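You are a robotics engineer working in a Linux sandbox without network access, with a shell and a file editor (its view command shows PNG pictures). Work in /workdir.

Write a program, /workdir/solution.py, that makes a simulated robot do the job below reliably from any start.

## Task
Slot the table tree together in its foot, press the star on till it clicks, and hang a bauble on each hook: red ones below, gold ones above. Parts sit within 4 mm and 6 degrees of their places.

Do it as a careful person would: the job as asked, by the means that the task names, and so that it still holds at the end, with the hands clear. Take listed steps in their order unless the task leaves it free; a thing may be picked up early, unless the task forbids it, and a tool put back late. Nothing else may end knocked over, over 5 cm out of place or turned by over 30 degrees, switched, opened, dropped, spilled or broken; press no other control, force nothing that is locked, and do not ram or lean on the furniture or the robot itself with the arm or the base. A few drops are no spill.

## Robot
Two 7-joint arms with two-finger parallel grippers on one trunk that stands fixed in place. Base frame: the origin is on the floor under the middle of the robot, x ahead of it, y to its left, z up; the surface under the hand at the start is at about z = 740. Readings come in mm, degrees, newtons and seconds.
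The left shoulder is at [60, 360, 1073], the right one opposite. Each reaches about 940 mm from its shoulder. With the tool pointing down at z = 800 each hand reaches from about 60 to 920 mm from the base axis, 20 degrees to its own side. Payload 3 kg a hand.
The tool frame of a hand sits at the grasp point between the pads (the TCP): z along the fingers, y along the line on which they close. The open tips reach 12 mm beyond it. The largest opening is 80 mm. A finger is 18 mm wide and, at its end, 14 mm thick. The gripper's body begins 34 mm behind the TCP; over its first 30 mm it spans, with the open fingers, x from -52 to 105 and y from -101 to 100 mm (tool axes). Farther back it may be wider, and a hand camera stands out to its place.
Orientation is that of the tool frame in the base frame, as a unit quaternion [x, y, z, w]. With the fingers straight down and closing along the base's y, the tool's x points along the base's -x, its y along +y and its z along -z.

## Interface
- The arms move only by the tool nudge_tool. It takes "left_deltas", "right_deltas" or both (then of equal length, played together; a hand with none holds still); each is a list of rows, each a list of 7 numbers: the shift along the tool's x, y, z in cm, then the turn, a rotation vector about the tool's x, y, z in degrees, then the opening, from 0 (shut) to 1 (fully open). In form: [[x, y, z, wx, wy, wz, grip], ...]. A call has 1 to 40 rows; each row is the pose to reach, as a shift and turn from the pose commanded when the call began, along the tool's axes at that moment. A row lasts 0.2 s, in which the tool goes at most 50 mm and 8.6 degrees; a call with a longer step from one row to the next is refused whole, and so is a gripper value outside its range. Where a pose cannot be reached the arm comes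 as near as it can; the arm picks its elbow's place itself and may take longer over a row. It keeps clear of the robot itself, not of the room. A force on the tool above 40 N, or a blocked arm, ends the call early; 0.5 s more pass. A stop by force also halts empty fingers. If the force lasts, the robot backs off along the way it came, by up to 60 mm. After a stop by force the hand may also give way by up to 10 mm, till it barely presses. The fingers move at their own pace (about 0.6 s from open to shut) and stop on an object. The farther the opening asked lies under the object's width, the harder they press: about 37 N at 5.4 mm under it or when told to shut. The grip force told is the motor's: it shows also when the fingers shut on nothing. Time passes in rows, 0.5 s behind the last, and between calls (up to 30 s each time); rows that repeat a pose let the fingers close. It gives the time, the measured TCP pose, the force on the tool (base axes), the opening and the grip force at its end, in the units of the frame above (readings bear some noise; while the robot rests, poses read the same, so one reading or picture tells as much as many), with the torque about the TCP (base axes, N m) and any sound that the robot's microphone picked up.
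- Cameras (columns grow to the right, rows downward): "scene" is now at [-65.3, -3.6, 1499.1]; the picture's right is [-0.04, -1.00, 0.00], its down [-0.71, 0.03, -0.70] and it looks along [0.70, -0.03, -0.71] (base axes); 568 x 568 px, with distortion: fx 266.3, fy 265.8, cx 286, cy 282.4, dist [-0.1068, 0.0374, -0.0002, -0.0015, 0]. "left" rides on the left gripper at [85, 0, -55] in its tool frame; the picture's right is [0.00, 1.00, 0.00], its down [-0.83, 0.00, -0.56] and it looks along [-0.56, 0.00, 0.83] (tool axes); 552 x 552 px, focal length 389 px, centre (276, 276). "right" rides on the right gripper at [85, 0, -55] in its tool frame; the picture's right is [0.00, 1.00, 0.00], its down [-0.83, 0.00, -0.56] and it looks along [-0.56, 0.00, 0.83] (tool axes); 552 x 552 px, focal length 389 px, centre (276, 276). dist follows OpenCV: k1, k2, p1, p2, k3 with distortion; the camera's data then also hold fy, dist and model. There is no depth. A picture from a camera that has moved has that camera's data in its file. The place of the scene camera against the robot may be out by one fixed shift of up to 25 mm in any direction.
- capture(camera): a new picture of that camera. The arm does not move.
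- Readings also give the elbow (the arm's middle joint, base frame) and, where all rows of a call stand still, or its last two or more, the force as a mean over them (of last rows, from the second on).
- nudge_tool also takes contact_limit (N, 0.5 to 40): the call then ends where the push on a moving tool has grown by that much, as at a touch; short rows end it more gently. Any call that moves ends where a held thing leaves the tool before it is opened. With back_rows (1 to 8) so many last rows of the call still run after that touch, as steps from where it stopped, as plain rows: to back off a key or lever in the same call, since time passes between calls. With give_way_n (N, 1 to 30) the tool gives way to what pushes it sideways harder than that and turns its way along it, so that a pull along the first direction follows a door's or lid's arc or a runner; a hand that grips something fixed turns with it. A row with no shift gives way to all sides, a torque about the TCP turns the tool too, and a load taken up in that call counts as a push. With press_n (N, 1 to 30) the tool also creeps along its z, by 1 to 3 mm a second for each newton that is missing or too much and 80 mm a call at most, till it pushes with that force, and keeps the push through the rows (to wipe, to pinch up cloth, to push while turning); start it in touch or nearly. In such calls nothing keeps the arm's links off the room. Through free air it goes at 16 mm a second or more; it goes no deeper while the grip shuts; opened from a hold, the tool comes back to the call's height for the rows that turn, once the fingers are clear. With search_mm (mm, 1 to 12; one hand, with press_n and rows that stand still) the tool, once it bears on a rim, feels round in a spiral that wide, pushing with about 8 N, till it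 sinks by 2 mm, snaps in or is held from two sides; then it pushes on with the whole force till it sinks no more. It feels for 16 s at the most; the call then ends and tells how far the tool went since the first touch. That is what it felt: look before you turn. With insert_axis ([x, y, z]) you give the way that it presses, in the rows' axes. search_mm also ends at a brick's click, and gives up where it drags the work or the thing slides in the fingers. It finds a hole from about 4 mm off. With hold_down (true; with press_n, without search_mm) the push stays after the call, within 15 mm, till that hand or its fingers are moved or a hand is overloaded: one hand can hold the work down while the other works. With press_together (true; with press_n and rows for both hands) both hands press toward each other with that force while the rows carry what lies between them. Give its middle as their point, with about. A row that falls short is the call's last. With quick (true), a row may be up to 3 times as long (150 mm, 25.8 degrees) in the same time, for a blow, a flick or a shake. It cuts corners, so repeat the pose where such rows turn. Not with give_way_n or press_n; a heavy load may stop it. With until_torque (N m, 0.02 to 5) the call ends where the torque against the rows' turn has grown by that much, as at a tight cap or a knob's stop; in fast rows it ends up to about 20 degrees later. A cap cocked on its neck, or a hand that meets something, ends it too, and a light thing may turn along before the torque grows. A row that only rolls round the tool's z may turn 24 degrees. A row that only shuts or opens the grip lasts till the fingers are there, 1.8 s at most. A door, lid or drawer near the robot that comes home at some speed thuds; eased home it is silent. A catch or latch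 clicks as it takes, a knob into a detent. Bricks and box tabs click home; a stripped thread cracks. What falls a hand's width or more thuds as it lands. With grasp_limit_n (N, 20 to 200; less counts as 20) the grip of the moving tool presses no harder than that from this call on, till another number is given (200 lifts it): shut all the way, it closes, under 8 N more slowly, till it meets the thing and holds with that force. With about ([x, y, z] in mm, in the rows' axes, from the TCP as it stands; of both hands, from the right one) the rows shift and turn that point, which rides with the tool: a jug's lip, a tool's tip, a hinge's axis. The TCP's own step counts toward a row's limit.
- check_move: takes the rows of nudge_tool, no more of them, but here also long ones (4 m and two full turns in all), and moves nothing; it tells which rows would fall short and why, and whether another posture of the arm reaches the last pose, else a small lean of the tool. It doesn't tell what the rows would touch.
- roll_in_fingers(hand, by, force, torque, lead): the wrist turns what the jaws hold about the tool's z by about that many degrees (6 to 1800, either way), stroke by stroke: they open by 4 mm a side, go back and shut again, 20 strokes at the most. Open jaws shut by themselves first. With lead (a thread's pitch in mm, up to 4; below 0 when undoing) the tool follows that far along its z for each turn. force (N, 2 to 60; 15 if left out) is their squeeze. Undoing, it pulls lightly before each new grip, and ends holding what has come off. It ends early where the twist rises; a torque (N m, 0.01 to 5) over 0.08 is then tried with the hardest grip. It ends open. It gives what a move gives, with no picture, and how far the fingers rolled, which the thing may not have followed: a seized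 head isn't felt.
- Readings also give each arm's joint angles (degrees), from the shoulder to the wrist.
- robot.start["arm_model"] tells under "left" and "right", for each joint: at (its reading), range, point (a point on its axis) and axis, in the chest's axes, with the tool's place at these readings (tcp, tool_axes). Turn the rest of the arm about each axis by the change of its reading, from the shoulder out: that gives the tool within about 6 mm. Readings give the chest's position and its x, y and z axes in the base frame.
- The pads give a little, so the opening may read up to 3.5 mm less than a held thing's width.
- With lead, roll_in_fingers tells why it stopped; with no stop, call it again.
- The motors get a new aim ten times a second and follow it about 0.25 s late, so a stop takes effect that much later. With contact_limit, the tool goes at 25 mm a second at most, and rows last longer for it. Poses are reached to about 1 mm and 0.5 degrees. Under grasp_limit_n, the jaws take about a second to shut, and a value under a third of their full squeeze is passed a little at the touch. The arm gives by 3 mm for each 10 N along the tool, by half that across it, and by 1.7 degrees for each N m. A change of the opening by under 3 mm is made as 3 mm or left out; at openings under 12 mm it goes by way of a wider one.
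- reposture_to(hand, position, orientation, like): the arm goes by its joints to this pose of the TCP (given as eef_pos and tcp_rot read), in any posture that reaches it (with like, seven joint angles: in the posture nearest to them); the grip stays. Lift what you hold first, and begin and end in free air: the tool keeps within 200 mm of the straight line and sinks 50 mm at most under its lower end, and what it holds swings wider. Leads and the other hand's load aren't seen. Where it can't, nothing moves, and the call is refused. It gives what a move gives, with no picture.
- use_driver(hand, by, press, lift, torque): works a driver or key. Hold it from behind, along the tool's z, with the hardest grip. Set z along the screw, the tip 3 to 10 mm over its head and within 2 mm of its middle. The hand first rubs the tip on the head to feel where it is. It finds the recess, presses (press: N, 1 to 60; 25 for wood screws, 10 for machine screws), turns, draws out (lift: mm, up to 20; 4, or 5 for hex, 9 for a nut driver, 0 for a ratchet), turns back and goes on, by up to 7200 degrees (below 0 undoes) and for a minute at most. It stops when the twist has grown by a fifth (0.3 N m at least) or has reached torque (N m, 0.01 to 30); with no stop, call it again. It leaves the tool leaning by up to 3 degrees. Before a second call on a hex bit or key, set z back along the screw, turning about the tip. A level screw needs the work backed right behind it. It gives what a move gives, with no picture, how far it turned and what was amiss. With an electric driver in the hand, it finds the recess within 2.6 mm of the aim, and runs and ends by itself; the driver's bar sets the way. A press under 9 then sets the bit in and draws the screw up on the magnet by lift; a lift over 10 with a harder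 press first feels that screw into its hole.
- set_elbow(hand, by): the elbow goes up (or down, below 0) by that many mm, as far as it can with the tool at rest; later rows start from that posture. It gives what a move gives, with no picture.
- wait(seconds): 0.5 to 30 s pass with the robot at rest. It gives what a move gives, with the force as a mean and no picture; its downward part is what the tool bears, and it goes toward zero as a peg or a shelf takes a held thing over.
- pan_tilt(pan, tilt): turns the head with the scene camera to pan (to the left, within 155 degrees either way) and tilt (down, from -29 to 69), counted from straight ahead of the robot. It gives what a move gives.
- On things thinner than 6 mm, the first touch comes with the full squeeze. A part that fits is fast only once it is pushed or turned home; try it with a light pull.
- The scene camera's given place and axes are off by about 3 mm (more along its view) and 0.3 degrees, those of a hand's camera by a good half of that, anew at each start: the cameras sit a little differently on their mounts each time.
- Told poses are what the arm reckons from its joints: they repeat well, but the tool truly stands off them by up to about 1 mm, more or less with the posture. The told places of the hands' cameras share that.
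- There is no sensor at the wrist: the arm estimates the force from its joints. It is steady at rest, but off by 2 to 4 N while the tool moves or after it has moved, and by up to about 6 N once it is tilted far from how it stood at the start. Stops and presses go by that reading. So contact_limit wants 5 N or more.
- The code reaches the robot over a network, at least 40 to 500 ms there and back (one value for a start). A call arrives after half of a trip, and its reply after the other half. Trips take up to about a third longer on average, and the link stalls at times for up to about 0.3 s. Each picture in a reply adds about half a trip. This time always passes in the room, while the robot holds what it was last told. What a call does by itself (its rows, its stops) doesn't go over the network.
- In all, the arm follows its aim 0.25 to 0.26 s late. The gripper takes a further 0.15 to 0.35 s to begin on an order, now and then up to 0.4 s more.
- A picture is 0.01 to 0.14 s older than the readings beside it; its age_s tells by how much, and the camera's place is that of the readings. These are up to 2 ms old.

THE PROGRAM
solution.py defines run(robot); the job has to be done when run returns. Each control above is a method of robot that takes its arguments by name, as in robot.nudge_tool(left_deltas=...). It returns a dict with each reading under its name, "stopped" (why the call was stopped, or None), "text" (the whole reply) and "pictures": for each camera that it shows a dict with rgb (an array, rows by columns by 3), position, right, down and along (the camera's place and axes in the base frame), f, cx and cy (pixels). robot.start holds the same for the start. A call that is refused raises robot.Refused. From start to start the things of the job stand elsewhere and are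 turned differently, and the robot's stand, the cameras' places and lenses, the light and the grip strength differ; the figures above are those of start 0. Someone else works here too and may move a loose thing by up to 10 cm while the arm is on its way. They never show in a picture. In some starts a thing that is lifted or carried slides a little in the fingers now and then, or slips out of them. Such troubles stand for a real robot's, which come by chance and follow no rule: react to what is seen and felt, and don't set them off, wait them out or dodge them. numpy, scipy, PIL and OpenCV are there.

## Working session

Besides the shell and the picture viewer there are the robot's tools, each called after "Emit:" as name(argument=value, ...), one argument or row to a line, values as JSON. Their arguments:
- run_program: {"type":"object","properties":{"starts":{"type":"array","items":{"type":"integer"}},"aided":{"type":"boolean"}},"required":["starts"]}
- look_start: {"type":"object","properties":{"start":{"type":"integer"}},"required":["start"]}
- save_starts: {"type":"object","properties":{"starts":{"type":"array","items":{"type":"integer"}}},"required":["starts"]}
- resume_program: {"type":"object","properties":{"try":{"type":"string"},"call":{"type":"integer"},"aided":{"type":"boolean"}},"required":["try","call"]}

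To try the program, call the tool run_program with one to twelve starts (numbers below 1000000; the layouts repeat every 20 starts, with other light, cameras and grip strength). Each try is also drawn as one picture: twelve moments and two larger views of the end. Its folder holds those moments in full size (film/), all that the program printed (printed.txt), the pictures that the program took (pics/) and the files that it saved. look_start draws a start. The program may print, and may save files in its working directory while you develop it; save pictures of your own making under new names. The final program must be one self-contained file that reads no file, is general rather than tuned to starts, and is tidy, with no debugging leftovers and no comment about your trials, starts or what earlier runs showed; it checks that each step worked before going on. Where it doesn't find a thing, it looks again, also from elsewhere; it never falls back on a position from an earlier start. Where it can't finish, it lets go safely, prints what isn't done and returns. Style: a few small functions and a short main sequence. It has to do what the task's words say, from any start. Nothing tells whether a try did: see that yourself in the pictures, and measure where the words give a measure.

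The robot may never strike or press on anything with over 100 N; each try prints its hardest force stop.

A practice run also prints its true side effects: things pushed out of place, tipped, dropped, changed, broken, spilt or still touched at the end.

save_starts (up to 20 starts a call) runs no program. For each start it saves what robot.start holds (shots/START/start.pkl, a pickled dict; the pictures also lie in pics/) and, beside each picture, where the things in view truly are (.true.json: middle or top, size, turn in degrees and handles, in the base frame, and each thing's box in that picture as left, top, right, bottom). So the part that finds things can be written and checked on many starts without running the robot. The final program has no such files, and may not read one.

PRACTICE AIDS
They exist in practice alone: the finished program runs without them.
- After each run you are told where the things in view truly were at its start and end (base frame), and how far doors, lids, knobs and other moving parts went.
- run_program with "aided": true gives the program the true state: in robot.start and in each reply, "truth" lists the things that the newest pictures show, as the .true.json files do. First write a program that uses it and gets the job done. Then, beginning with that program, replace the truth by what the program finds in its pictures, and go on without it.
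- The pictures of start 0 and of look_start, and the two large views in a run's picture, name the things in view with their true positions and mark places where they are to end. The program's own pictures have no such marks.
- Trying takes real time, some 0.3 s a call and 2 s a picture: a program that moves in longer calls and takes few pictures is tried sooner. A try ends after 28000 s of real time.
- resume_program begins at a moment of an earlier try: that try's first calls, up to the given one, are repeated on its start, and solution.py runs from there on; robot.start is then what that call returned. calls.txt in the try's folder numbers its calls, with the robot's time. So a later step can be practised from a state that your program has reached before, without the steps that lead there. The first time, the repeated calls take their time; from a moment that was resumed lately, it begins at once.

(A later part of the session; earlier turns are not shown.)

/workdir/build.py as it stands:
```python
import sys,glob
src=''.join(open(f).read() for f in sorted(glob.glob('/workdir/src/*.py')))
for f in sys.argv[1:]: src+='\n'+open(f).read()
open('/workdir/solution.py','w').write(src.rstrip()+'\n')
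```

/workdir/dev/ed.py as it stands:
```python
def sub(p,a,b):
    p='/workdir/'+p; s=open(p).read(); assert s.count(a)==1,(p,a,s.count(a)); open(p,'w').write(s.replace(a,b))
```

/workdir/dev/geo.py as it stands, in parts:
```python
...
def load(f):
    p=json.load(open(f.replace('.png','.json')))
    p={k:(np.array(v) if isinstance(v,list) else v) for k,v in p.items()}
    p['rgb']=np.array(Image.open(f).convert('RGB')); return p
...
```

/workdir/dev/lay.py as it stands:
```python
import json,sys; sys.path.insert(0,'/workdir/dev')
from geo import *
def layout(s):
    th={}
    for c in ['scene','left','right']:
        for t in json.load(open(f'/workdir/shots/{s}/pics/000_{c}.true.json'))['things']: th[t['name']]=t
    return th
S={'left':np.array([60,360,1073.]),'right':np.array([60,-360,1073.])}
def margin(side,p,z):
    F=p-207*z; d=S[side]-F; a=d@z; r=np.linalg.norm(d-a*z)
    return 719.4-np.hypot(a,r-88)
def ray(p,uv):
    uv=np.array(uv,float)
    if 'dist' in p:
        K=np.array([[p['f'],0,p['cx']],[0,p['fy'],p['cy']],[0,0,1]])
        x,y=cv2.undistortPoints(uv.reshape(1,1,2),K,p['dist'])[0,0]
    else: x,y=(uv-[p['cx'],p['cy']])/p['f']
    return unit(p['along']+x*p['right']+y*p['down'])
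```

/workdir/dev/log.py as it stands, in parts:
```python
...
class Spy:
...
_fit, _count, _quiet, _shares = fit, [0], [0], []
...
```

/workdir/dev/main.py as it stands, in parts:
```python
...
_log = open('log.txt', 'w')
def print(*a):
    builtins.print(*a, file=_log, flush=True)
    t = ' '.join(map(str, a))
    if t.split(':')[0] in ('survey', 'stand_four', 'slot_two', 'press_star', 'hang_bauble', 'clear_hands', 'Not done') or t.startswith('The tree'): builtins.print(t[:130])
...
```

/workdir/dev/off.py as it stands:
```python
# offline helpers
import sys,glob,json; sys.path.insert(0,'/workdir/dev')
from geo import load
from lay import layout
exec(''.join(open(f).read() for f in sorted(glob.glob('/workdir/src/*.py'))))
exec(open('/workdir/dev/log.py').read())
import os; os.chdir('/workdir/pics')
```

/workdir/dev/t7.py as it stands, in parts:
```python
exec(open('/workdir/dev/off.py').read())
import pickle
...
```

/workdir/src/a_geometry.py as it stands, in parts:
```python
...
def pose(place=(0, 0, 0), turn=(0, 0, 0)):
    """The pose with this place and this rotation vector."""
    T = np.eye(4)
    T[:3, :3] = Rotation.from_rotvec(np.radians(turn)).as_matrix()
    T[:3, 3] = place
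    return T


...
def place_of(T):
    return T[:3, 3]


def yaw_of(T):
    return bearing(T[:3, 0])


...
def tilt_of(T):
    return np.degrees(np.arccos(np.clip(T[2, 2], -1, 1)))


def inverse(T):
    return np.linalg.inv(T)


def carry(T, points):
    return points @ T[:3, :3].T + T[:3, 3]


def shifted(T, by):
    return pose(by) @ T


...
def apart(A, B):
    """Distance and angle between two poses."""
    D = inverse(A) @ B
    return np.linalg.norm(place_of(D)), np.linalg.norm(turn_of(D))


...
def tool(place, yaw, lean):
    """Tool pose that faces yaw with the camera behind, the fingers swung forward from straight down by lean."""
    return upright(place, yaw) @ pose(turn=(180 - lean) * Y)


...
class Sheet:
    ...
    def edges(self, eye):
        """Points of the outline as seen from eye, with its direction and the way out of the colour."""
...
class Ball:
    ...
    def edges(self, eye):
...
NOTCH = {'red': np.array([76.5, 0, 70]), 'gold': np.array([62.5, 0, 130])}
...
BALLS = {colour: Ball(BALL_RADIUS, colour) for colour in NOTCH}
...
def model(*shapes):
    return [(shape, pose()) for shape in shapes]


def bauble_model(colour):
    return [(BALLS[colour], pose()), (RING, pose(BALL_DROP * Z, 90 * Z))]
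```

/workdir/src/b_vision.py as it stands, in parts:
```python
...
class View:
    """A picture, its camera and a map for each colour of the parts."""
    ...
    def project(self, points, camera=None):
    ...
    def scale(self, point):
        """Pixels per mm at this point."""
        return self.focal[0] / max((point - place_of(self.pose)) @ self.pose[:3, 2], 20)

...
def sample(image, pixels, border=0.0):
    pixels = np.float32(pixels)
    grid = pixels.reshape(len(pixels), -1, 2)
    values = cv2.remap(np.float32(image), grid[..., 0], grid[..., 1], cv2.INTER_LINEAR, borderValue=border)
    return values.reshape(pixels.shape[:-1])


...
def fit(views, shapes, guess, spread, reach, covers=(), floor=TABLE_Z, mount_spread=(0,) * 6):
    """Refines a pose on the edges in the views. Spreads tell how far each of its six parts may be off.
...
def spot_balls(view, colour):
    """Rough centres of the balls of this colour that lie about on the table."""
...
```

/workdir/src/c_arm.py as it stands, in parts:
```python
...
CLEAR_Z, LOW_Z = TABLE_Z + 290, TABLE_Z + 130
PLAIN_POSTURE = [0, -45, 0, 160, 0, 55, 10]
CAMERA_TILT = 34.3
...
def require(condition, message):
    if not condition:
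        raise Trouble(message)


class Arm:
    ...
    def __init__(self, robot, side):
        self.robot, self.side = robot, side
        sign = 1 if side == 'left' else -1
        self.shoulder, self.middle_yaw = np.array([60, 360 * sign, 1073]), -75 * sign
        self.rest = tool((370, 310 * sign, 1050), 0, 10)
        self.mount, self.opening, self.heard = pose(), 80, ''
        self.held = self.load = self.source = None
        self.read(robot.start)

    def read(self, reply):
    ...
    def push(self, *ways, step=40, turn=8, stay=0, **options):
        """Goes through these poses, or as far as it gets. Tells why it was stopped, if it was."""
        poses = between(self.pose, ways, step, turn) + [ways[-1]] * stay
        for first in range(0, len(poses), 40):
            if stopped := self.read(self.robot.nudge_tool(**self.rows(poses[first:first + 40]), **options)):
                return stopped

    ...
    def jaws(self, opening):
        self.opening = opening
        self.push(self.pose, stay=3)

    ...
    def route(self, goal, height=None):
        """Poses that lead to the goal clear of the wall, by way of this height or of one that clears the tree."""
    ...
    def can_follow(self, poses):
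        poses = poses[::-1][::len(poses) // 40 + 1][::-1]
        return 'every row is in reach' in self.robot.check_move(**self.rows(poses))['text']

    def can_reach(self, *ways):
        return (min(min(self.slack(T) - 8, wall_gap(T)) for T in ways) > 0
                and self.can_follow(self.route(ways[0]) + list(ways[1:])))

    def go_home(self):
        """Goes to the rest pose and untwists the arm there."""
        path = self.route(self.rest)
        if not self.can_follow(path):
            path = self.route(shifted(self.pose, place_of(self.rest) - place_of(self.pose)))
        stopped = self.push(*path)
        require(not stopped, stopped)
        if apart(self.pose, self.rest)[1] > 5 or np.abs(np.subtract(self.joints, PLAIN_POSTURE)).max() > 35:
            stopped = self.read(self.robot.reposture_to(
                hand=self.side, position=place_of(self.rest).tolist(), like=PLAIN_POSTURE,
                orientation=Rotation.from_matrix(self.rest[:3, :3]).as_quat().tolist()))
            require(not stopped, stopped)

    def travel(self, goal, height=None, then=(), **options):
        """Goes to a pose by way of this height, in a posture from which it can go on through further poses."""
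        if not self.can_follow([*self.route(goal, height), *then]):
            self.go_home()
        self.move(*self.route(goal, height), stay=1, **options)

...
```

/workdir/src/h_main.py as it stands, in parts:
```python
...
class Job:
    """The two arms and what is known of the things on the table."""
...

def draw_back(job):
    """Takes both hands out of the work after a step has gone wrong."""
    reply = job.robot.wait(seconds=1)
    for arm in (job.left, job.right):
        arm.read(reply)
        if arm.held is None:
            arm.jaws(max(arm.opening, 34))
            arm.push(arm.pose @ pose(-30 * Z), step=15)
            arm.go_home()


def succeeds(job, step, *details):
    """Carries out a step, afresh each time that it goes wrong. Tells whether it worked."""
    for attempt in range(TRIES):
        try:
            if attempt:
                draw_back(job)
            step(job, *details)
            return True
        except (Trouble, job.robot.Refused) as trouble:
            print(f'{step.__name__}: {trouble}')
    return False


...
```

```bash
cd /workdir && cat > dev/t8.py <<'EOF'
def run(robot):
    robot = Spy(robot); robot.verbose = True
    job = Job(robot)
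    arm = job.right
    def elbow(by):
        r = robot.set_elbow(hand='right', by=by); arm.read(r)
        print('elbow', by, r['time_s'], r['right_elbow'], np.round(r['right_joint angles']), [l for l in r['text'].split('\n') if not l.startswith(('left', 'right', 'time_s', 'chest', 'head'))])
    wide = tool((550, 20, 1080), 20, 0)
    def untwist():
        arm.push(*arm.route(wide)); elbow(500); elbow(500); arm.push(*arm.route(arm.rest))
    print(np.round(arm.joints))
    untwist()
    for yaw, lean, p in ((66, 40, (540, -73, 850)), (30, 60, (560, -100, 860)), (-20, 60, (560, -100, 860)), (120, 65, (500, -100, 860)), (180, -65, (500, -100, 860)), (-90, -65, (500, -100, 860)), (-150, -65, (500, -100, 860)), (120, -65, (500, -100, 860))):
        T = tool(p, yaw, lean)
        print('goal', yaw, lean, arm.can_reach(T))
        arm.push(*arm.route(T)); print('   off', apart(arm.pose, T))
        arm.push(*arm.route(arm.rest))
        untwist()
EOF
python build.py dev/log.py dev/t8.py
```

```text
(no output)
```

Emit:
resume_program(
  try="034_start38",
  call=416,
)

```text
start 38: the program crashed; ended at 593 s after 2 calls; force stops 0; side effects: none; picture: runs/035_start38/film.png
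truly, at the start (base frame, mm): tree foot middle [677.0, 27.0, 750.0], turned -146.0 degrees; four-hook tree half middle [910.0, 83.0, 844.0], turned -115.0 degrees; two-hook tree half middle [846.0, 136.0, 850.0], turned -115.0 degrees; hanging bauble middle [516.0, -99.0, 776.0], turned -145.0 degrees; hanging bauble middle [502.0, -182.0, 776.0], turned -145.0 degrees; hanging bauble middle [467.0, -133.0, 776.0], turned -145.0 degrees; hanging bauble middle [551.0, -147.0, 776.0], turned -145.0 degrees; hanging bauble middle [418.0, -168.0, 776.0], turned -145.0 degrees; hanging bauble middle [453.0, -217.0, 776.0], turned -145.0 degrees; tree star middle [537.0, -231.0, 785.0], turned 125.0 degrees; bauble board middle [502.0, -182.0, 751.0], turned -145.0 degrees; tree board middle [880.0, 115.0, 748.0], turned -115.0 degrees
truly, at the end (base frame, mm): tree foot middle [679.0, 26.0, 750.0], turned -152.0 degrees; four-hook tree half middle [678.0, 26.0, 846.0], turned -152.0 degrees; two-hook tree half middle [673.0, 36.0, 852.0], turned 117.0 degrees; hanging bauble middle [611.0, -9.0, 795.0], turned -149.0 degrees; hanging bauble middle [643.0, 93.0, 795.0], turned 117.0 degrees; hanging bauble middle [649.0, 82.0, 855.0], turned 120.0 degrees; hanging bauble middle [624.0, -3.0, 855.0], turned -147.0 degrees; hanging bauble middle [733.0, 54.0, 855.0], turned 28.0 degrees; tree star middle [678.0, 26.0, 975.0], turned 75.0 degrees; bauble board middle [503.0, -183.0, 751.0], turned -145.0 degrees
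[-115.   72.  132.  162.  -53.   79.   52.]
  #1 t=592.7 r 12  p=[550.9, 19.1, 1080.1] F=[0.0, -0.5, 0.9] w=79.7 q=[-26, 37, 79, 99, -38, 76, 42] 
Traceback (most recent call last):
  File "solution.py", line 1253, in run
    untwist()
    ~~~~~~~^^
  File "solution.py", line 1251, in untwist
    arm.push(*arm.route(wide)); elbow(500); elbow(500); arm.push(*arm.route(arm.rest))
                                ~~~~~^^^^^
  File "solution.py", line 1247, in elbow
    r = robot.set_elbow(hand='right', by=by); arm.read(r)
  File "solution.py", line 1186, in call
    r = f(**kw); s.n += 1; s.note(r)
Refused: 500 is not a number from -400 to 400
```

```bash
cd /workdir && sed -i 's/elbow(500)/elbow(400)/g' dev/t8.py && python build.py dev/log.py dev/t8.py
```

```text
(no output)
```

Emit:
resume_program(
  try="034_start38",
  call=416,
)

```text
start 38: the program ran to its end; ended at 762 s after 60 calls; force stops 0; side effects: none; picture: runs/036_start38/film.png
truly, at the start (base frame, mm): tree foot middle [677.0, 27.0, 750.0], turned -146.0 degrees; four-hook tree half middle [910.0, 83.0, 844.0], turned -115.0 degrees; two-hook tree half middle [846.0, 136.0, 850.0], turned -115.0 degrees; hanging bauble middle [516.0, -99.0, 776.0], turned -145.0 degrees; hanging bauble middle [502.0, -182.0, 776.0], turned -145.0 degrees; hanging bauble middle [467.0, -133.0, 776.0], turned -145.0 degrees; hanging bauble middle [551.0, -147.0, 776.0], turned -145.0 degrees; hanging bauble middle [418.0, -168.0, 776.0], turned -145.0 degrees; hanging bauble middle [453.0, -217.0, 776.0], turned -145.0 degrees; tree star middle [537.0, -231.0, 785.0], turned 125.0 degrees; bauble board middle [502.0, -182.0, 751.0], turned -145.0 degrees; tree board middle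 [880.0, 115.0, 748.0], turned -115.0 degrees
truly, at the end (base frame, mm): tree foot middle [679.0, 26.0, 750.0], turned -152.0 degrees; four-hook tree half middle [678.0, 26.0, 846.0], turned -152.0 degrees; two-hook tree half middle [673.0, 36.0, 852.0], turned 117.0 degrees; hanging bauble middle [611.0, -9.0, 795.0], turned -149.0 degrees; hanging bauble middle [643.0, 93.0, 795.0], turned 117.0 degrees; hanging bauble middle [649.0, 82.0, 855.0], turned 120.0 degrees; hanging bauble middle [624.0, -3.0, 855.0], turned -147.0 degrees; hanging bauble middle [746.0, 62.0, 795.0], turned 28.0 degrees; tree star middle [678.0, 26.0, 975.0], turned 75.0 degrees; bauble board middle [503.0, -183.0, 751.0], turned -145.0 degrees
, 1363.0] [ 15.  13.  25. 101.  -6.  67.  22.] []
elbow 400 693.4 [192.1, -289.0, 1363.0] [ 15.  13.  25. 101.  -6.  67.  22.] []
  #39 t=696.5 r 12  p=[370.5, -310.3, 1049.9] F=[0.9, 0.2, -0.7] w=79.7 q=[4, -50, 6, 167, 4, 53, 6] 
goal -90 -65 True
  #41 t=702.1 r 24  p=[500.1, -100.2, 859.8] F=[-2.3, -0.7, 1.0] w=79.7 q=[12, 21, 3, 136, 92, 61, 25] 
   off (np.float64(0.3000000000000516), np.float64(0.3517884321444243))
  #42 t=707.5 r 24  p=[369.8, -308.5, 1051.6] F=[1.3, 1.6, 1.2] w=79.7 q=[4, -50, 7, 166, 4, 54, 7] 
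  #43 t=710.6 r 12  p=[549.9, 19.6, 1079.2] F=[-0.8, 0.3, -0.9] w=79.7 q=[15, 13, 25, 101, -6, 67, 22] 
elbow 400 711.5 [191.0, -289.1, 1363.0] [ 15.  13.  25. 101.  -6.  67.  22.] []
elbow 400 712.5 [191.0, -289.1, 1363.0] [ 15.  13.  25. 101.  -6.  67.  22.] []
  #46 t=715.5 r 12  p=[369.9, -309.2, 1049.8] F=[-0.1, 1.9, 0.4] w=79.7 q=[4, -50, 6, 167, 4, 53, 6] 
  #47 check right hand would fall short: row 35, 36 (row 35: joint 5 at its end (1 is at the shoulder); short by 27.0 mm and 0.0 degrees; no clear posture reaches the last pose from here; it does with the tool tu
goal -150 -65 False
  #48 t=724.4 r 40  p=[500.5, -100.5, 928.4] F=[3.1, -1.8, 0.2] w=79.7 q=[113, -67, -99, 151, -164, 46, -80] 
   off (np.float64(68.40365487311324), np.float64(0.32974894743823757))
  #49 t=732.0 r 35  p=[369.3, -310.8, 1050.4] F=[1.0, -1.0, -1.5] w=79.7 q=[60, -69, -45, 163, -50, 75, 49] 
  #50 t=735.2 r 12  p=[549.3, 21.5, 1079.6] F=[-0.5, -1.4, 0.1] w=79.7 q=[157, -30, -107, 100, -30, 72, 37] 
elbow 400 736.4 [233.9, -336.0, 1348.1] [ 163.  -23. -117.  101.  -22.   70.   32.] []
elbow 400 737.4 [233.9, -336.0, 1348.1] [ 163.  -23. -117.  101.  -22.   70.   32.] []
  #53 t=740.7 r 12  p=[368.6, -309.5, 1050.7] F=[1.4, 0.2, 0.2] w=79.7 q=[57, -67, -43, 163, -48, 73, 48] 
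goal 120 -65 True
  #55 t=746.9 r 27  p=[499.9, -99.0, 860.1] F=[1.5, 0.6, 1.3] w=79.7 q=[91, 39, -44, 122, -40, 60, -42] 
   off (np.float64(1.0099504938362518), np.float64(0.1325131298254002))
  #56 t=753.0 r 27  p=[370.0, -310.4, 1050.1] F=[2.0, 0.9, -2.0] w=79.7 q=[58, -68, -44, 163, -48, 73, 48] 
  #57 t=756.2 r 12  p=[549.2, 20.9, 1079.8] F=[-0.8, -1.6, 0.7] w=79.7 q=[158, -29, -109, 100, -29, 72, 36] 
elbow 400 757.2 [246.0, -346.9, 1341.0] [ 160.  -27. -112.  100.  -27.   71.   35.] []
elbow 400 758.3 [233.0, -334.1, 1348.9] [ 164.  -23. -118.  101.  -22.   69.   32.] []
  #60 t=761.5 r 12  p=[370.0, -310.2, 1050.9] F=[0.4, 1.7, 0.5] w=79.7 q=[57, -66, -44, 163, -48, 72, 47]
```

```bash
cd /workdir && head -50 runs/036_start38/printed.txt | sed 's/F=\[[^]]*\] w=[0-9.]* //; s/np.float64//g' | cut -c1-150
```

```text
[-115.   72.  132.  162.  -53.   79.   52.]
  #1 t=592.7 r 12  p=[550.9, 19.1, 1080.1] q=[-26, 37, 79, 99, -38, 76, 42] 
elbow 400 594.4 [205.9, -306.0, 1359.9] [ -1.  16.  43. 101. -11.  67.  25.] []
elbow 400 595.4 [205.9, -306.0, 1359.9] [ -1.  16.  43. 101. -12.  67.  25.] []
  #4 t=598.4 r 12  p=[369.2, -310.1, 1050.4] q=[-6, -52, 17, 167, 15, 54, -2] 
goal 66 40 True
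  #6 t=603.2 r 16  p=[538.6, -73.5, 849.0] q=[34, 21, -3, 130, 102, 23, -131] 
   off ((1.7916472867169857), (0.49519474818208187))
  #7 t=607.1 r 16  p=[369.3, -311.1, 1049.4] q=[-6, -52, 16, 167, 15, 54, -2] 
  #8 t=610.1 r 12  p=[549.1, 20.9, 1079.8] q=[2, 15, 40, 101, -10, 67, 24] 
elbow 400 611.1 [202.9, -303.0, 1360.9] [  2.  15.  40. 101. -10.  67.  24.] []
elbow 400 612.0 [202.9, -303.0, 1360.9] [  2.  15.  40. 101. -10.  67.  24.] []
  #11 t=615.2 r 12  p=[370.0, -309.7, 1050.2] q=[-6, -51, 16, 166, 14, 54, -2] 
goal 30 60 True
  #13 t=620.3 r 17  p=[559.8, -100.1, 859.5] q=[-71, -65, 110, 138, 164, 46, -106] 
   off ((0.5477225575052235), (0.16991491715031515))
  #14 t=624.5 r 17  p=[369.4, -310.0, 1050.2] q=[-36, -66, 43, 164, 44, 69, -26] 
  #15 t=627.5 r 12  p=[551.3, 19.7, 1079.0] q=[-78, -41, 98, 99, 42, 78, -8] 
elbow 400 629.2 [146.1, -225.2, 1358.2] [-100.  -18.  133.  101.   14.   68.    9.] []
elbow 400 630.7 [163.9, -251.2, 1363.0] [-122.  -13.  157.  101.    5.   67.   14.] []
  #18 t=633.9 r 12  p=[369.9, -309.6, 1049.4] q=[-130, 61, 141, 164, -42, 66, 42] 
goal -20 60 True
  #20 t=638.9 r 17  p=[558.9, -99.7, 859.1] q=[-39, 80, 77, 138, -145, 105, 119] 
   off ((1.4525839046334035), (0.22328621079522476))
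  #21 t=643.1 r 17  p=[369.7, -309.3, 1050.7] q=[-104, 85, 128, 160, -61, 92, 60] 
  #22 t=646.2 r 12  p=[549.8, 20.3, 1078.3] q=[-27, 56, 92, 97, -56, 88, 50] 
elbow 400 648.1 [212.0, -311.0, 1358.0] [ -5.  18.  48. 101. -14.  68.  27.] []
elbow 400 649.6 [190.0, -285.9, 1363.1] [ 18.  13.  22. 101.  -6.  67.  21.] []
  #25 t=652.8 r 12  p=[369.3, -309.5, 1048.8] q=[6, -50, 4, 167, 2, 53, 8] 
goal 120 65 True
  #27 t=658.4 r 23  p=[500.1, -100.4, 860.0] q=[133, -55, -119, 125, 18, 50, -123] 
   off ((0.4123105625617296), (0.313552848551819))
  #28 t=663.9 r 24  p=[369.7, -310.2, 1051.2] q=[5, -50, 5, 167, 3, 53, 7] 
  #29 t=666.9 r 12  p=[550.4, 21.1, 1078.0] q=[17, 13, 23, 101, -6, 67, 22] 
elbow 400 667.9 [191.1, -287.0, 1363.0] [ 17.  13.  23. 101.  -6.  67.  22.] []
elbow 400 668.8 [191.1, -287.0, 1363.0] [ 17.  13.  23. 101.  -6.  67.  22.] []
  #32 t=672.0 r 12  p=[371.3, -310.3, 1049.9] q=[5, -50, 5, 167, 3, 53, 7] 
goal 180 -65 True
  #34 t=680.2 r 37  p=[500.6, -100.3, 860.2] q=[22, 16, 17, 145, -133, 54, -19] 
   off ((0.6999999999999066), (0.11475065758872018))
  #35 t=688.3 r 37  p=[369.9, -310.0, 1050.8] q=[4, -50, 6, 167, 4, 53, 6] 
  #36 t=691.5 r 12  p=[549.5, 20.3, 1079.4] q=[15, 13, 25, 101, -6, 67, 22] 
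elbow 400 692.5 [192.1, -289.0, 1363.0] [ 15.  13.  25. 101.  -6.  67.  22.] []
elbow 400 693.4 [192.1, -289.0, 1363.0] [ 15.  13.  25. 101.  -6.  67.  22.] []
  #39 t=696.5 r 12  p=[370.5, -310.3, 1049.9] q=[4, -50, 6, 167, 4, 53, 6] 
goal -90 -65 True
  #41 t=702.1 r 24  p=[500.1, -100.2, 859.8] q=[12, 21, 3, 136, 92, 61, 25] 
   off ((0.3000000000000516), (0.3517884321444243))
  #42 t=707.5 r 24  p=[369.8, -308.5, 1051.6] q=[4, -50, 7, 166, 4, 54, 7] 
  #43 t=710.6 r 12  p=[549.9, 19.6, 1079.2] q=[15, 13, 25, 101, -6, 67, 22] 
```

```bash
cd /workdir && python - <<'EOF'
exec(open('/workdir/dev/ed.py').read())
p='src/c_arm.py'
s=open(p).read()
a=s.index('    def go_home'); b=s.index('    def travel')
s=s[:a]+'''    def go_toward(self, goal):
        """Goes to this pose, or at least to its place."""
        path = self.route(goal)
        if not self.can_follow(path):
            path = self.route(shifted(self.pose, place_of(goal) - place_of(self.pose)))
        stopped = self.push(*path)
        require(not stopped, stopped)

    def park(self):
        if apart(self.pose, self.rest)[0] > 10:
            self.go_toward(self.rest)

    def untwist(self):
        """Regains the plain posture far from the wall, with the elbow over the shoulder, where that takes no swing."""
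        self.go_toward(self.unbent)
        for _ in range(2):
            self.read(self.robot.set_elbow(hand=self.side, by=400))
        stopped = self.read(self.robot.reposture_to(
            hand=self.side, position=place_of(self.unbent).tolist(), like=PLAIN_POSTURE,
            orientation=Rotation.from_matrix(self.unbent[:3, :3]).as_quat().tolist()))
        require(not stopped, stopped)

'''+s[b:]
open(p,'w').write(s)
sub(p,"            self.go_home()\n","            self.untwist()\n")
sub(p,"PLAIN_POSTURE = [0, -45, 0, 160, 0, 55, 10]","PLAIN_POSTURE = [0, 0, 0, 115, 0, 65, 10]")
sub(p,"        self.rest = tool((370, 310 * sign, 1050), 0, 10)\n","        self.rest, self.unbent = tool((370, 310 * sign, 1050), 0, 10), tool((490, 20 * sign, 1080), -20 * sign, 0)\n")
EOF
cat > dev/t8.py <<'EOF'
def run(robot):
    robot = Spy(robot); robot.verbose = False
    job = Job(robot)
    for arm, s in ((job.right, 1), (job.left, -1)):
      for yaw, lean, p in ((66, 40, (540, -73, 850)), (30, 60, (560, -100, 860)), (-20, 60, (560, -100, 860)), (-150, -65, (500, -100, 860)), (120, -65, (500, -100, 860)), (30, 75, (500, -100, 860))):
        T = tool(np.multiply(p, (1, s, 1)), yaw * s, lean)
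        arm.push(*arm.route(T)); arm.park()
        arm.go_toward(arm.unbent); a = np.round(arm.joints)
        for _ in range(2): arm.read(robot.set_elbow(hand=arm.side, by=400))
        print(a, np.round(arm.joints), robot.t)
        arm.untwist(); arm.park()
EOF
python build.py dev/log.py dev/t8.py; grep -n "go_home" src/*.py
```

```text
src/e_tree.py:82:    right.go_home()
src/e_tree.py:142:    arm.go_home()
src/f_star.py:74:    job.left.go_home()
src/h_main.py:30:    job.right.go_home()
src/h_main.py:42:            arm.go_home()
src/h_main.py:62:        arm.go_home()
```

Emit:
resume_program(
  try="034_start38",
  call=416,
)

```text
start 38: the program ran to its end; ended at 877 s after 168 calls; force stops 0; side effects: none; picture: runs/037_start38/film.png
truly, at the start (base frame, mm): tree foot middle [677.0, 27.0, 750.0], turned -146.0 degrees; four-hook tree half middle [910.0, 83.0, 844.0], turned -115.0 degrees; two-hook tree half middle [846.0, 136.0, 850.0], turned -115.0 degrees; hanging bauble middle [516.0, -99.0, 776.0], turned -145.0 degrees; hanging bauble middle [502.0, -182.0, 776.0], turned -145.0 degrees; hanging bauble middle [467.0, -133.0, 776.0], turned -145.0 degrees; hanging bauble middle [551.0, -147.0, 776.0], turned -145.0 degrees; hanging bauble middle [418.0, -168.0, 776.0], turned -145.0 degrees; hanging bauble middle [453.0, -217.0, 776.0], turned -145.0 degrees; tree star middle [537.0, -231.0, 785.0], turned 125.0 degrees; bauble board middle [502.0, -182.0, 751.0], turned -145.0 degrees; tree board middle [880.0, 115.0, 748.0], turned -115.0 degrees
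truly, at the end (base frame, mm): tree foot middle [679.0, 26.0, 750.0], turned -152.0 degrees; four-hook tree half middle [678.0, 26.0, 846.0], turned -152.0 degrees; two-hook tree half middle [673.0, 36.0, 852.0], turned 117.0 degrees; hanging bauble middle [611.0, -9.0, 795.0], turned -149.0 degrees; hanging bauble middle [643.0, 93.0, 795.0], turned 117.0 degrees; hanging bauble middle [649.0, 82.0, 855.0], turned 120.0 degrees; hanging bauble middle [624.0, -3.0, 855.0], turned -147.0 degrees; hanging bauble middle [746.0, 62.0, 795.0], turned 28.0 degrees; tree star middle [678.0, 26.0, 975.0], turned 75.0 degrees; bauble board middle [503.0, -183.0, 751.0], turned -145.0 degrees
ld meet the robot's body; short by 7.0 mm and 278.0 degrees; another posture of the arm reaches the last pose)
  #46 check right hand would fall short: row 30, 31, 32 (row 30: joint 5, 6 at its end (1 is at the shoulder); short by 4.0 mm and 93.0 degrees; another posture of the arm reaches the last pose)
[ 116.  -54.  -76.  145. -133.   45.  -84.] [  63.  -10.  -27.  136. -147.   14.  -34.] 676.0
  #50 check right hand would fall short: row 28, 29, 30 (row 28: joint 5, 6 at its end (1 is at the shoulder); short by 2.0 mm and 93.0 degrees; another posture of the arm reaches the last pose)
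  #54 reposture right 683.6 [23.6, -0.4, 14.7, 117.7, 0.0, 62.5, 18.2] None
[ 16.  -0.  22. 118.  -0.  63.  19.] [ 16.  -0.  22. 118.  -0.  63.  19.] 703.9
  #68 reposture right 708.1 [16.5, -0.4, 21.9, 117.5, 0.0, 62.8, 18.2] None
[-62. -52.  79. 113.  51.  84. -17.] [-48.  -4.  85. 117.   4.  63.  15.] 724.4
  #82 reposture right 730.4 [-0.1, -0.5, 38.4, 117.7, 0.2, 62.5, 18.0] None
[ 30.  -0.   9. 118.   0.  63.  18.] [ 30.  -0.   9. 118.   0.  63.  18.] 746.2
  #96 reposture left 750.7 [29.7, 0.0, 8.6, 117.1, -0.1, 63.3, 18.3] None
[-59. -38.  83. 115.  40.  74. -10.] [-52.  -9.  88. 117.  10.  63.  11.] 769.1
  #110 reposture left 775.2 [5.6, -0.5, 32.8, 117.7, 0.1, 62.5, 18.3] None
[  9.  -0.  29. 118.   0.  63.  18.] [  9.  -0.  29. 118.   0.  63.  18.] 791.6
  #124 reposture left 796.0 [9.4, -0.1, 29.0, 117.2, 0.2, 63.2, 18.1] None
  #128 check left hand would fall short: row 30 (row 30: the arm would meet the robot's body; short by 6.0 mm and 278.0 degrees; another posture of the arm reaches the last pose)
  #130 check left hand would fall short: row 30, 31, 32 (row 30: joint 5, 6 at its end (1 is at the shoulder); short by 4.0 mm and 93.0 degrees; another posture of the arm reaches the last pose)
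[ 117.  -54.  -76.  145. -133.   46.  -84.] [  78.  -13.  -42.  137. -144.   17.  -40.] 817.6
  #134 check left hand would fall short: row 28, 29, 30 (row 28: joint 5, 6 at its end (1 is at the shoulder); short by 2.0 mm and 93.0 degrees; another posture of the arm reaches the last pose)
  #138 reposture left 825.1 [47.3, -0.3, -8.9, 117.6, -0.1, 62.6, 18.5] None
[ 46.  -0.  -8. 118.   0.  63.  18.] [ 46.  -0.  -8. 118.   0.  63.  18.] 845.3
  #152 reposture left 850.3 [46.0, -0.3, -7.7, 117.6, 0.0, 62.6, 18.0] None
[136. -41. -83. 114. -42.  76.  48.] [130. -11. -88. 117. -11.  64.  27.] 866.3
  #166 reposture left 873.6 [46.1, -0.3, -7.7, 117.6, -0.2, 62.7, 18.5] None
```

```bash
cd /workdir && python - <<'EOF'
exec(open('/workdir/dev/ed.py').read())
sub('src/e_tree.py',"right.go_home()","right.park()")
sub('src/e_tree.py',"    arm.go_home()","    arm.untwist()\n    arm.park()")
sub('src/f_star.py',"left.go_home()","left.park()")
sub('src/h_main.py',"job.right.go_home()","job.right.park()")
p='src/h_main.py'
s=open(p).read()
a=s.index('def draw_back'); b=s.index('def succeeds')
s=s[:a]+'''def draw_back(job):
    """Takes both hands out of the work after a step has gone wrong."""
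    reply = job.robot.wait(seconds=1)
    busy = [arm for arm in (job.left, job.right) if not arm.parked()]
    for arm in busy:
        arm.read(reply)
        if arm.held is None:
            arm.jaws(max(arm.opening, 34))
            arm.push(arm.pose @ pose(-30 * Z), step=15)
        arm.park()
    for arm in busy:
        arm.untwist()
        arm.park()


'''+s[b:]
open(p,'w').write(s)
sub(p,"        arm.go_home()","        arm.park()")
sub('src/c_arm.py',"""    def park(self):
        if apart(self.pose, self.rest)[0] > 10:
""","""    def parked(self):
        return apart(self.pose, self.rest)[0] < 10

    def park(self):
        if not self.parked():
""")
EOF
for d in 034_start35 034_start39 032_start26 034_start33; do ls runs/$d/pics/*right.png | tail -40 | xargs -n1 basename | cut -c1-3 | tr '\n' ' '; echo; done; for d in runs/031_*; do ls $d/pics/*.png | tail -4 | tr '\n' ' '; echo; done; cat dev/geo.py | head -30
```

```text
381 385 393 397 400 403 409 415 419 422 425 428 431 434 437 440 454 457 460 463 466 469 473 476 488 491 494 497 501 504 507 510 523 526 530 533 536 539 542 545 
321 324 327 330 333 336 343 349 352 355 359 362 365 368 371 374 388 391 394 397 401 404 407 410 423 426 429 432 435 438 441 444 458 461 464 467 470 474 477 480 
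358 361 364 367 370 373 380 386 389 392 395 399 402 405 408 411 425 428 431 434 437 440 444 447 459 462 465 468 472 475 478 481 493 496 500 503 506 509 512 515 
199 205 212 215 218 221 225 228 234 241 244 247 251 255 264 267 270 273 280 286 289 292 296 299 302 318 321 324 327 331 347 350 353 356 359 375 378 381 384 388 
runs/031_start0/pics/135_right.png runs/031_start0/pics/145_right.png runs/031_start0/pics/148_right.png runs/031_start0/pics/155_left.png 
runs/031_start2/pics/130_right.png runs/031_start2/pics/133_right.png runs/031_start2/pics/140_left.png runs/031_start2/pics/143_left.png 
runs/031_start3/pics/140_right.png runs/031_start3/pics/143_right.png runs/031_start3/pics/150_left.png runs/031_start3/pics/153_left.png 
runs/031_start9/pics/136_right.png runs/031_start9/pics/139_right.png runs/031_start9/pics/146_left.png runs/031_start9/pics/149_left.png 
import numpy as np, cv2, json, pickle
from PIL import Image
import sys; sys.path.insert(0,'/workdir/dev')
from lib0 import *
def load(f):
    p=json.load(open(f.replace('.png','.json')))
    p={k:(np.array(v) if isinstance(v,list) else v) for k,v in p.items()}
    p['rgb']=np.array(Image.open(f).convert('RGB')); return p
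def proj(p,X):
    d=np.asarray(X,float)-p['position']
    z=d@p['along']; x=d@p['right']/z; y=d@p['down']/z
    if 'dist' in p:
        k1,k2,p1,p2,k3=p['dist']; r=x*x+y*y; g=1+k1*r+k2*r*r+k3*r**3
        x,y=x*g+2*p1*x*y+p2*(r+2*x*x), y*g+p1*(r+2*y*y)+2*p2*x*y
    return np.stack([p['cx']+p['f']*x,p['cy']+p.get('fy',p['f'])*y],-1)
def rect(p,o,u,v,ur,vr,s=5,grid=10,off=-0.5):
    U,V=np.meshgrid(np.arange(ur[0]*s,ur[1]*s)/s,np.arange(vr[1]*s,vr[0]*s,-1)/s)
    X=np.asarray(o,float)+U[...,None]*np.asarray(u)+V[...,None]*np.asarray(v)
    m=(proj(p,X)+off).astype(np.float32)
    im=cv2.remap(p['rgb'],m[...,0],m[...,1],cv2.INTER_CUBIC)
    if grid:
        g=im.copy()
        for a in range(int(np.ceil(ur[0]/grid))*grid,int(ur[1]),grid):
            x=int((a-ur[0])*s); cv2.line(g,(x,0),(x,im.shape[0]),(255,0,255),1)
        for a in range(int(np.ceil(vr[0]/grid))*grid,int(vr[1]),grid):
            y=int((vr[1]-a)*s); cv2.line(g,(0,y),(im.shape[1],y),(255,0,255),1)
        im=cv2.addWeighted(im,0.7,g,0.3,0)
        for a in range(int(np.ceil(ur[0]/grid))*grid,int(ur[1]),grid):
            cv2.putText(im,str(a),(int((a-ur[0])*s)+1,12),0,0.35,(0,0,255))
        for a in range(int(np.ceil(vr[0]/grid))*grid,int(vr[1]),grid):
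```

```bash
cd /workdir && cat > /tmp/a.py <<'EOF'
exec(open('/workdir/dev/off.py').read())
import pickle
def views_of(run, nums, side='right', st=None):
    st = pickle.load(open(st or sorted(glob.glob(f'/workdir/runs/{run}/state*.pkl'), key=lambda f: len(f))[-1], 'rb'))
    return [View(load(f'/workdir/runs/{run}/pics/{n:03d}_{side}.png'), st['mounts'][side == 'right']) for n in nums]
tiles = []
for run, p in (('034_start35', (436, -171, 766)), ('034_start39', (576, -160, 765)), ('032_start26', (455, -167, 773)), ('032_start26', (611, -394, 750))):
    nums = [int(f[-13:-10]) for f in sorted(glob.glob(f'/workdir/runs/{run}/pics/*right.png'))][-22:]
    out = []
    for n, v in zip(nums, views_of(run, nums)):
        px = v.project(np.array(p, float)); s = v.scale(np.array(p, float))
        if 45 < min(px) and max(px) < 440 and s < 5: out.append((s, n, v, px))
    out.sort(key=lambda o: -o[0]); seen = []
    row = []
    for s, n, v, px in out:
        if any(np.linalg.norm(place_of(v.pose) - q) < 30 for q in seen): continue
        seen.append(place_of(v.pose)); r = int(36 * s); x, y = px.astype(int)
        c = v.rgb[max(y - r, 0):y + r, max(x - r, 0):x + r, ::-1]; m = v.masks['gold'][max(y - r, 0):y + r, max(x - r, 0):x + r]
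        row.append(np.hstack([cv2.resize(c, (170, 170), interpolation=cv2.INTER_CUBIC), cv2.resize(np.uint8(m)[..., None].repeat(3, 2) * 255, (170, 170), interpolation=0)])); print(run, n, round(s, 2))
        if len(row) == 3: break
    tiles.append(np.hstack(row + [np.zeros((170, 340, 3), np.uint8)] * (3 - len(row))))
cv2.imwrite('tmp.png', np.vstack(tiles))
EOF
python /tmp/a.py
```

```text
034_start35 530 1.5
034_start35 545 1.15
034_start35 504 0.96
034_start39 397 1.16
034_start39 464 1.14
034_start39 410 0.92
032_start26 500 1.46
032_start26 481 1.12
032_start26 509 0.93
032_start26 515 0.92
032_start26 440 0.83
```

View /workdir/pics/tmp.png

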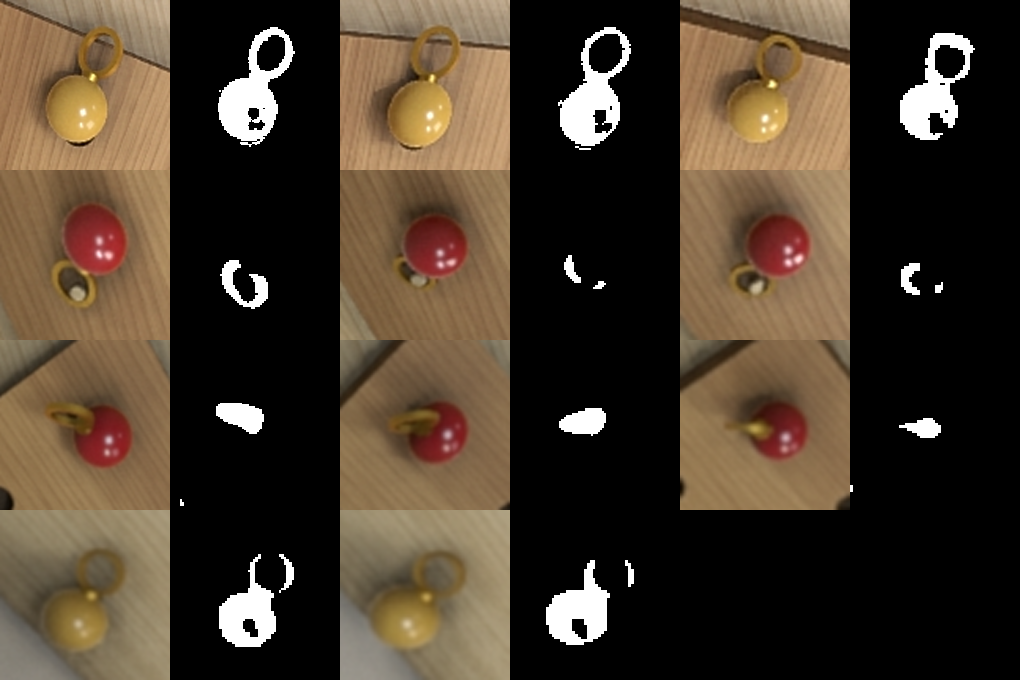

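```bash
cd /workdir && cat >> src/b_vision.py <<'EOF'
def guess_poses(views, sheet, local, places, wander):
    """Poses of a thing that lies anyhow at one of these places, from the colour of its sheet: the likeliest first.

    The sheet has the pose local in the thing's frame. Random poses climb to where its outline parts the colours best.
    """
    random, every = np.random.default_rng(0), len(sheet.points) // 60 + 1
    probes = np.array([carry(local, (sheet.points + out * sheet.outward)[::every]) for out in (-1.2, 2)])
    size = np.linalg.norm(probes, axis=-1).max()

    def contrast(turns, places, blur):
        points, total = np.einsum('nij,kpj->nkpi', turns.as_matrix(), probes) + places[:, None, None], 0
        for view in views:
            pixels = view.project(points)
            soft = sample(cv2.GaussianBlur(np.float32(view.masks[sheet.colour]), (0, 0),
                                           blur * view.scale(places[0])), pixels)
            total += np.mean((soft[:, 0] - soft[:, 1]) * (sample(view.blind, pixels[:, 1], 1.0) == 0), axis=1)
        return total

    turns = Rotation.from_quat(random.normal(size=(3000, 4)))
    places = random.choice(places, 3000) + wander * random.normal(size=(3000, 3))
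    for share, kept in zip(np.geomspace(1, 0.15, 12), np.geomspace(120, 8, 12).astype(int)):
        parents = np.argsort(-contrast(turns, places, share * size / 12))[:kept].repeat(16)
        stir = share * random.normal(size=(2, len(parents), 3)) * (np.arange(len(parents)) % 16 > 0)[:, None]
        turns, places = Rotation.from_rotvec(0.15 * stir[0]) * turns[parents], places[parents] + wander * stir[1]
        best = contrast(turns, places, share * size / 12).reshape(kept, 16).argmax(axis=1) + 16 * np.arange(kept)
        turns, places = turns[best], places[best]
    return [pose(place, np.degrees(turn)) for place, turn in zip(places, turns.as_rotvec())]


EOF
cat > dev/v1.py <<'EOF'
exec(open('/workdir/dev/off.py').read())
import pickle, time
_quiet[0] = 1
def views_of(run, nums, side='right'):
    st = pickle.load(open(sorted(glob.glob(f'/workdir/runs/{run}/state*.pkl'), key=lambda f: len(f))[-1], 'rb'))
    return [View(load(f'/workdir/runs/{run}/pics/{n:03d}_{side}.png'), st['mounts'][side == 'right']) for n in nums]
def crop(views, shapes, T, r=40, n=130):
    out = []
    for v in views:
        c = v.project(place_of(T)); k = n / (2 * r * v.scale(place_of(T)))
        M = np.float32([[k, 0, n / 2 - k * c[0]], [0, k, n / 2 - k * c[1]]])
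        im = cv2.warpAffine(np.ascontiguousarray(v.rgb[..., ::-1]), M, (n, n), flags=cv2.INTER_CUBIC)
        for sh, l in shapes:
            for p in v.project(carry(T @ l, list(sh.edges(carry(inverse(T @ l), place_of(v.pose))))[0])).reshape(-1, 2):
                q = (M @ np.append(p, 1)).round().astype(int)
                if 0 <= min(q) and max(q) < n: im[q[1], q[0]] = (255, 255, 0)
        out.append(im)
    return np.hstack(out)
def sheet_of(tiles, cols, name='tmp.png'):
    tiles = tiles + [tiles[0] * 0] * (-len(tiles) % cols)
    cv2.imwrite('/workdir/pics/' + name, np.vstack([np.hstack(tiles[i:i + cols]) for i in range(0, len(tiles), cols)]))
EOF
cat > /tmp/a.py <<'EOF'
exec(open('/workdir/dev/v1.py').read())
def orient(views, colour, centre):
    tried = [fit(views, bauble_model(colour)[1:], T, (0.3, 0.3, 0.3, 5, 5, 8), 2.5) for T in guess_poses(views, *bauble_model(colour)[1], [centre], 0)[:4]]
    return max(tried, key=lambda t: t[1])[:2]
def balls(views):
    found = []
    for colour in NOTCH:
        tried = [fit(views, model(BALLS[colour]), pose(c), (4, 4, 8, 0, 0, 0), 8)[:2] for v in views for c in spot_balls(v, colour)]
        for T, share in sorted(tried, key=lambda t: -t[1]):
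            if share > 0.35 and all(apart(T, o)[0] > 15 for _, o, _ in found): found.append((colour, T, share))
    return found
tiles = []
for run, nums, side in (('031_start2', (130, 133), 'right'), ('031_start3', (140, 143), 'right'), ('031_start9', (136, 139), 'right'), ('031_start0', (145, 148), 'right'), ('034_start35', (530, 545), 'right'), ('034_start39', (397, 464), 'right'), ('032_start26', (500, 481), 'right'), ('032_start26', (515, 440), 'right')):
    views = views_of(run, nums, side); t = time.time()
    for colour, T, s in balls(views):
        B, share = orient(views, colour, place_of(T))
        print(run, colour, place_of(T), f'{s:.2f} ring {share:.2f} tilt {tilt_of(B):.0f} yaw {yaw_of(B):.0f}')
        tiles.append(crop(views, bauble_model(colour), B))
    print(time.time() - t)
sheet_of(tiles, 5)
EOF
sed -i 's/^def print/def _print/' /dev/null; python /tmp/a.py
```

```text
031_start2 red [ 453.  -136.6  770.1] 1.00 ring 0.75 tilt 112 yaw -177
031_start2 red [558.1 -38.7 755.6] 0.86 ring 0.42 tilt 96 yaw 61
031_start2 red [484.9 -49.5 767.2] 0.83 ring 0.88 tilt 1 yaw -131
031_start2 gold [446.8 -95.3 766.8] 0.95 ring 0.85 tilt 2 yaw -130
031_start2 gold [ 454.7 -180.   767. ] 0.90 ring 0.31 tilt 32 yaw 157
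031_start2 gold [531.1 -87.5 767.7] 0.89 ring 0.86 tilt 2 yaw -129
2.39510178565979
031_start3 red [ 364.2 -147.8  766.7] 0.91 ring 0.75 tilt 3 yaw -118
031_start3 red [423.8 -43.4 766.5] 0.84 ring 0.88 tilt 1 yaw -120
031_start3 red [ 446.4 -125.4  766.9] 0.81 ring 0.82 tilt 2 yaw 61
031_start3 gold [ 416.3 -177.7  766.4] 0.95 ring 0.92 tilt 36 yaw 48
031_start3 gold [475.8 -73.4 767.3] 0.90 ring 0.93 tilt 2 yaw -119
031_start3 gold [394.1 -95.2 766.9] 0.86 ring 0.79 tilt 2 yaw -120
031_start3 gold [ 518.5 -155.6  770.1] 0.43 ring 0.53 tilt 36 yaw 165
031_start3 gold [ 501.4 -154.2  768.7] 0.35 ring 0.33 tilt 40 yaw -16
2.8709802627563477
031_start9 red [ 413.  -123.5  766.6] 0.97 ring 0.93 tilt 54 yaw -132
031_start9 red [497.7 -99.1 769.1] 0.95 ring 0.40 tilt 103 yaw -136
031_start9 red [506.6 -48.1 766.9] 0.68 ring 0.86 tilt 1 yaw -143
031_start9 gold [544.9 -94.7 766.1] 0.98 ring 0.96 tilt 1 yaw 40
031_start9 gold [ 450.8 -170.1  766.9] 0.85 ring 0.78 tilt 1 yaw -143
031_start9 gold [477.8 -87.8 764.7] 0.83 ring 0.29 tilt 31 yaw 119
031_start9 gold [502.5 -71.  769.7] 0.66 ring 0.23 tilt 39 yaw -51
031_start9 gold [ 546.7 -182.6  768.1] 0.35 ring 0.47 tilt 36 yaw -63
2.8883872032165527sed: couldn't edit /dev/null: not a regular file
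Traceback (most recent call last):
  File "/tmp/a.py", line 14, in <module>
    views = views_of(run, nums, side); t = time.time()
  File "<string>", line 5, in views_of
IndexError: list index out of range
```

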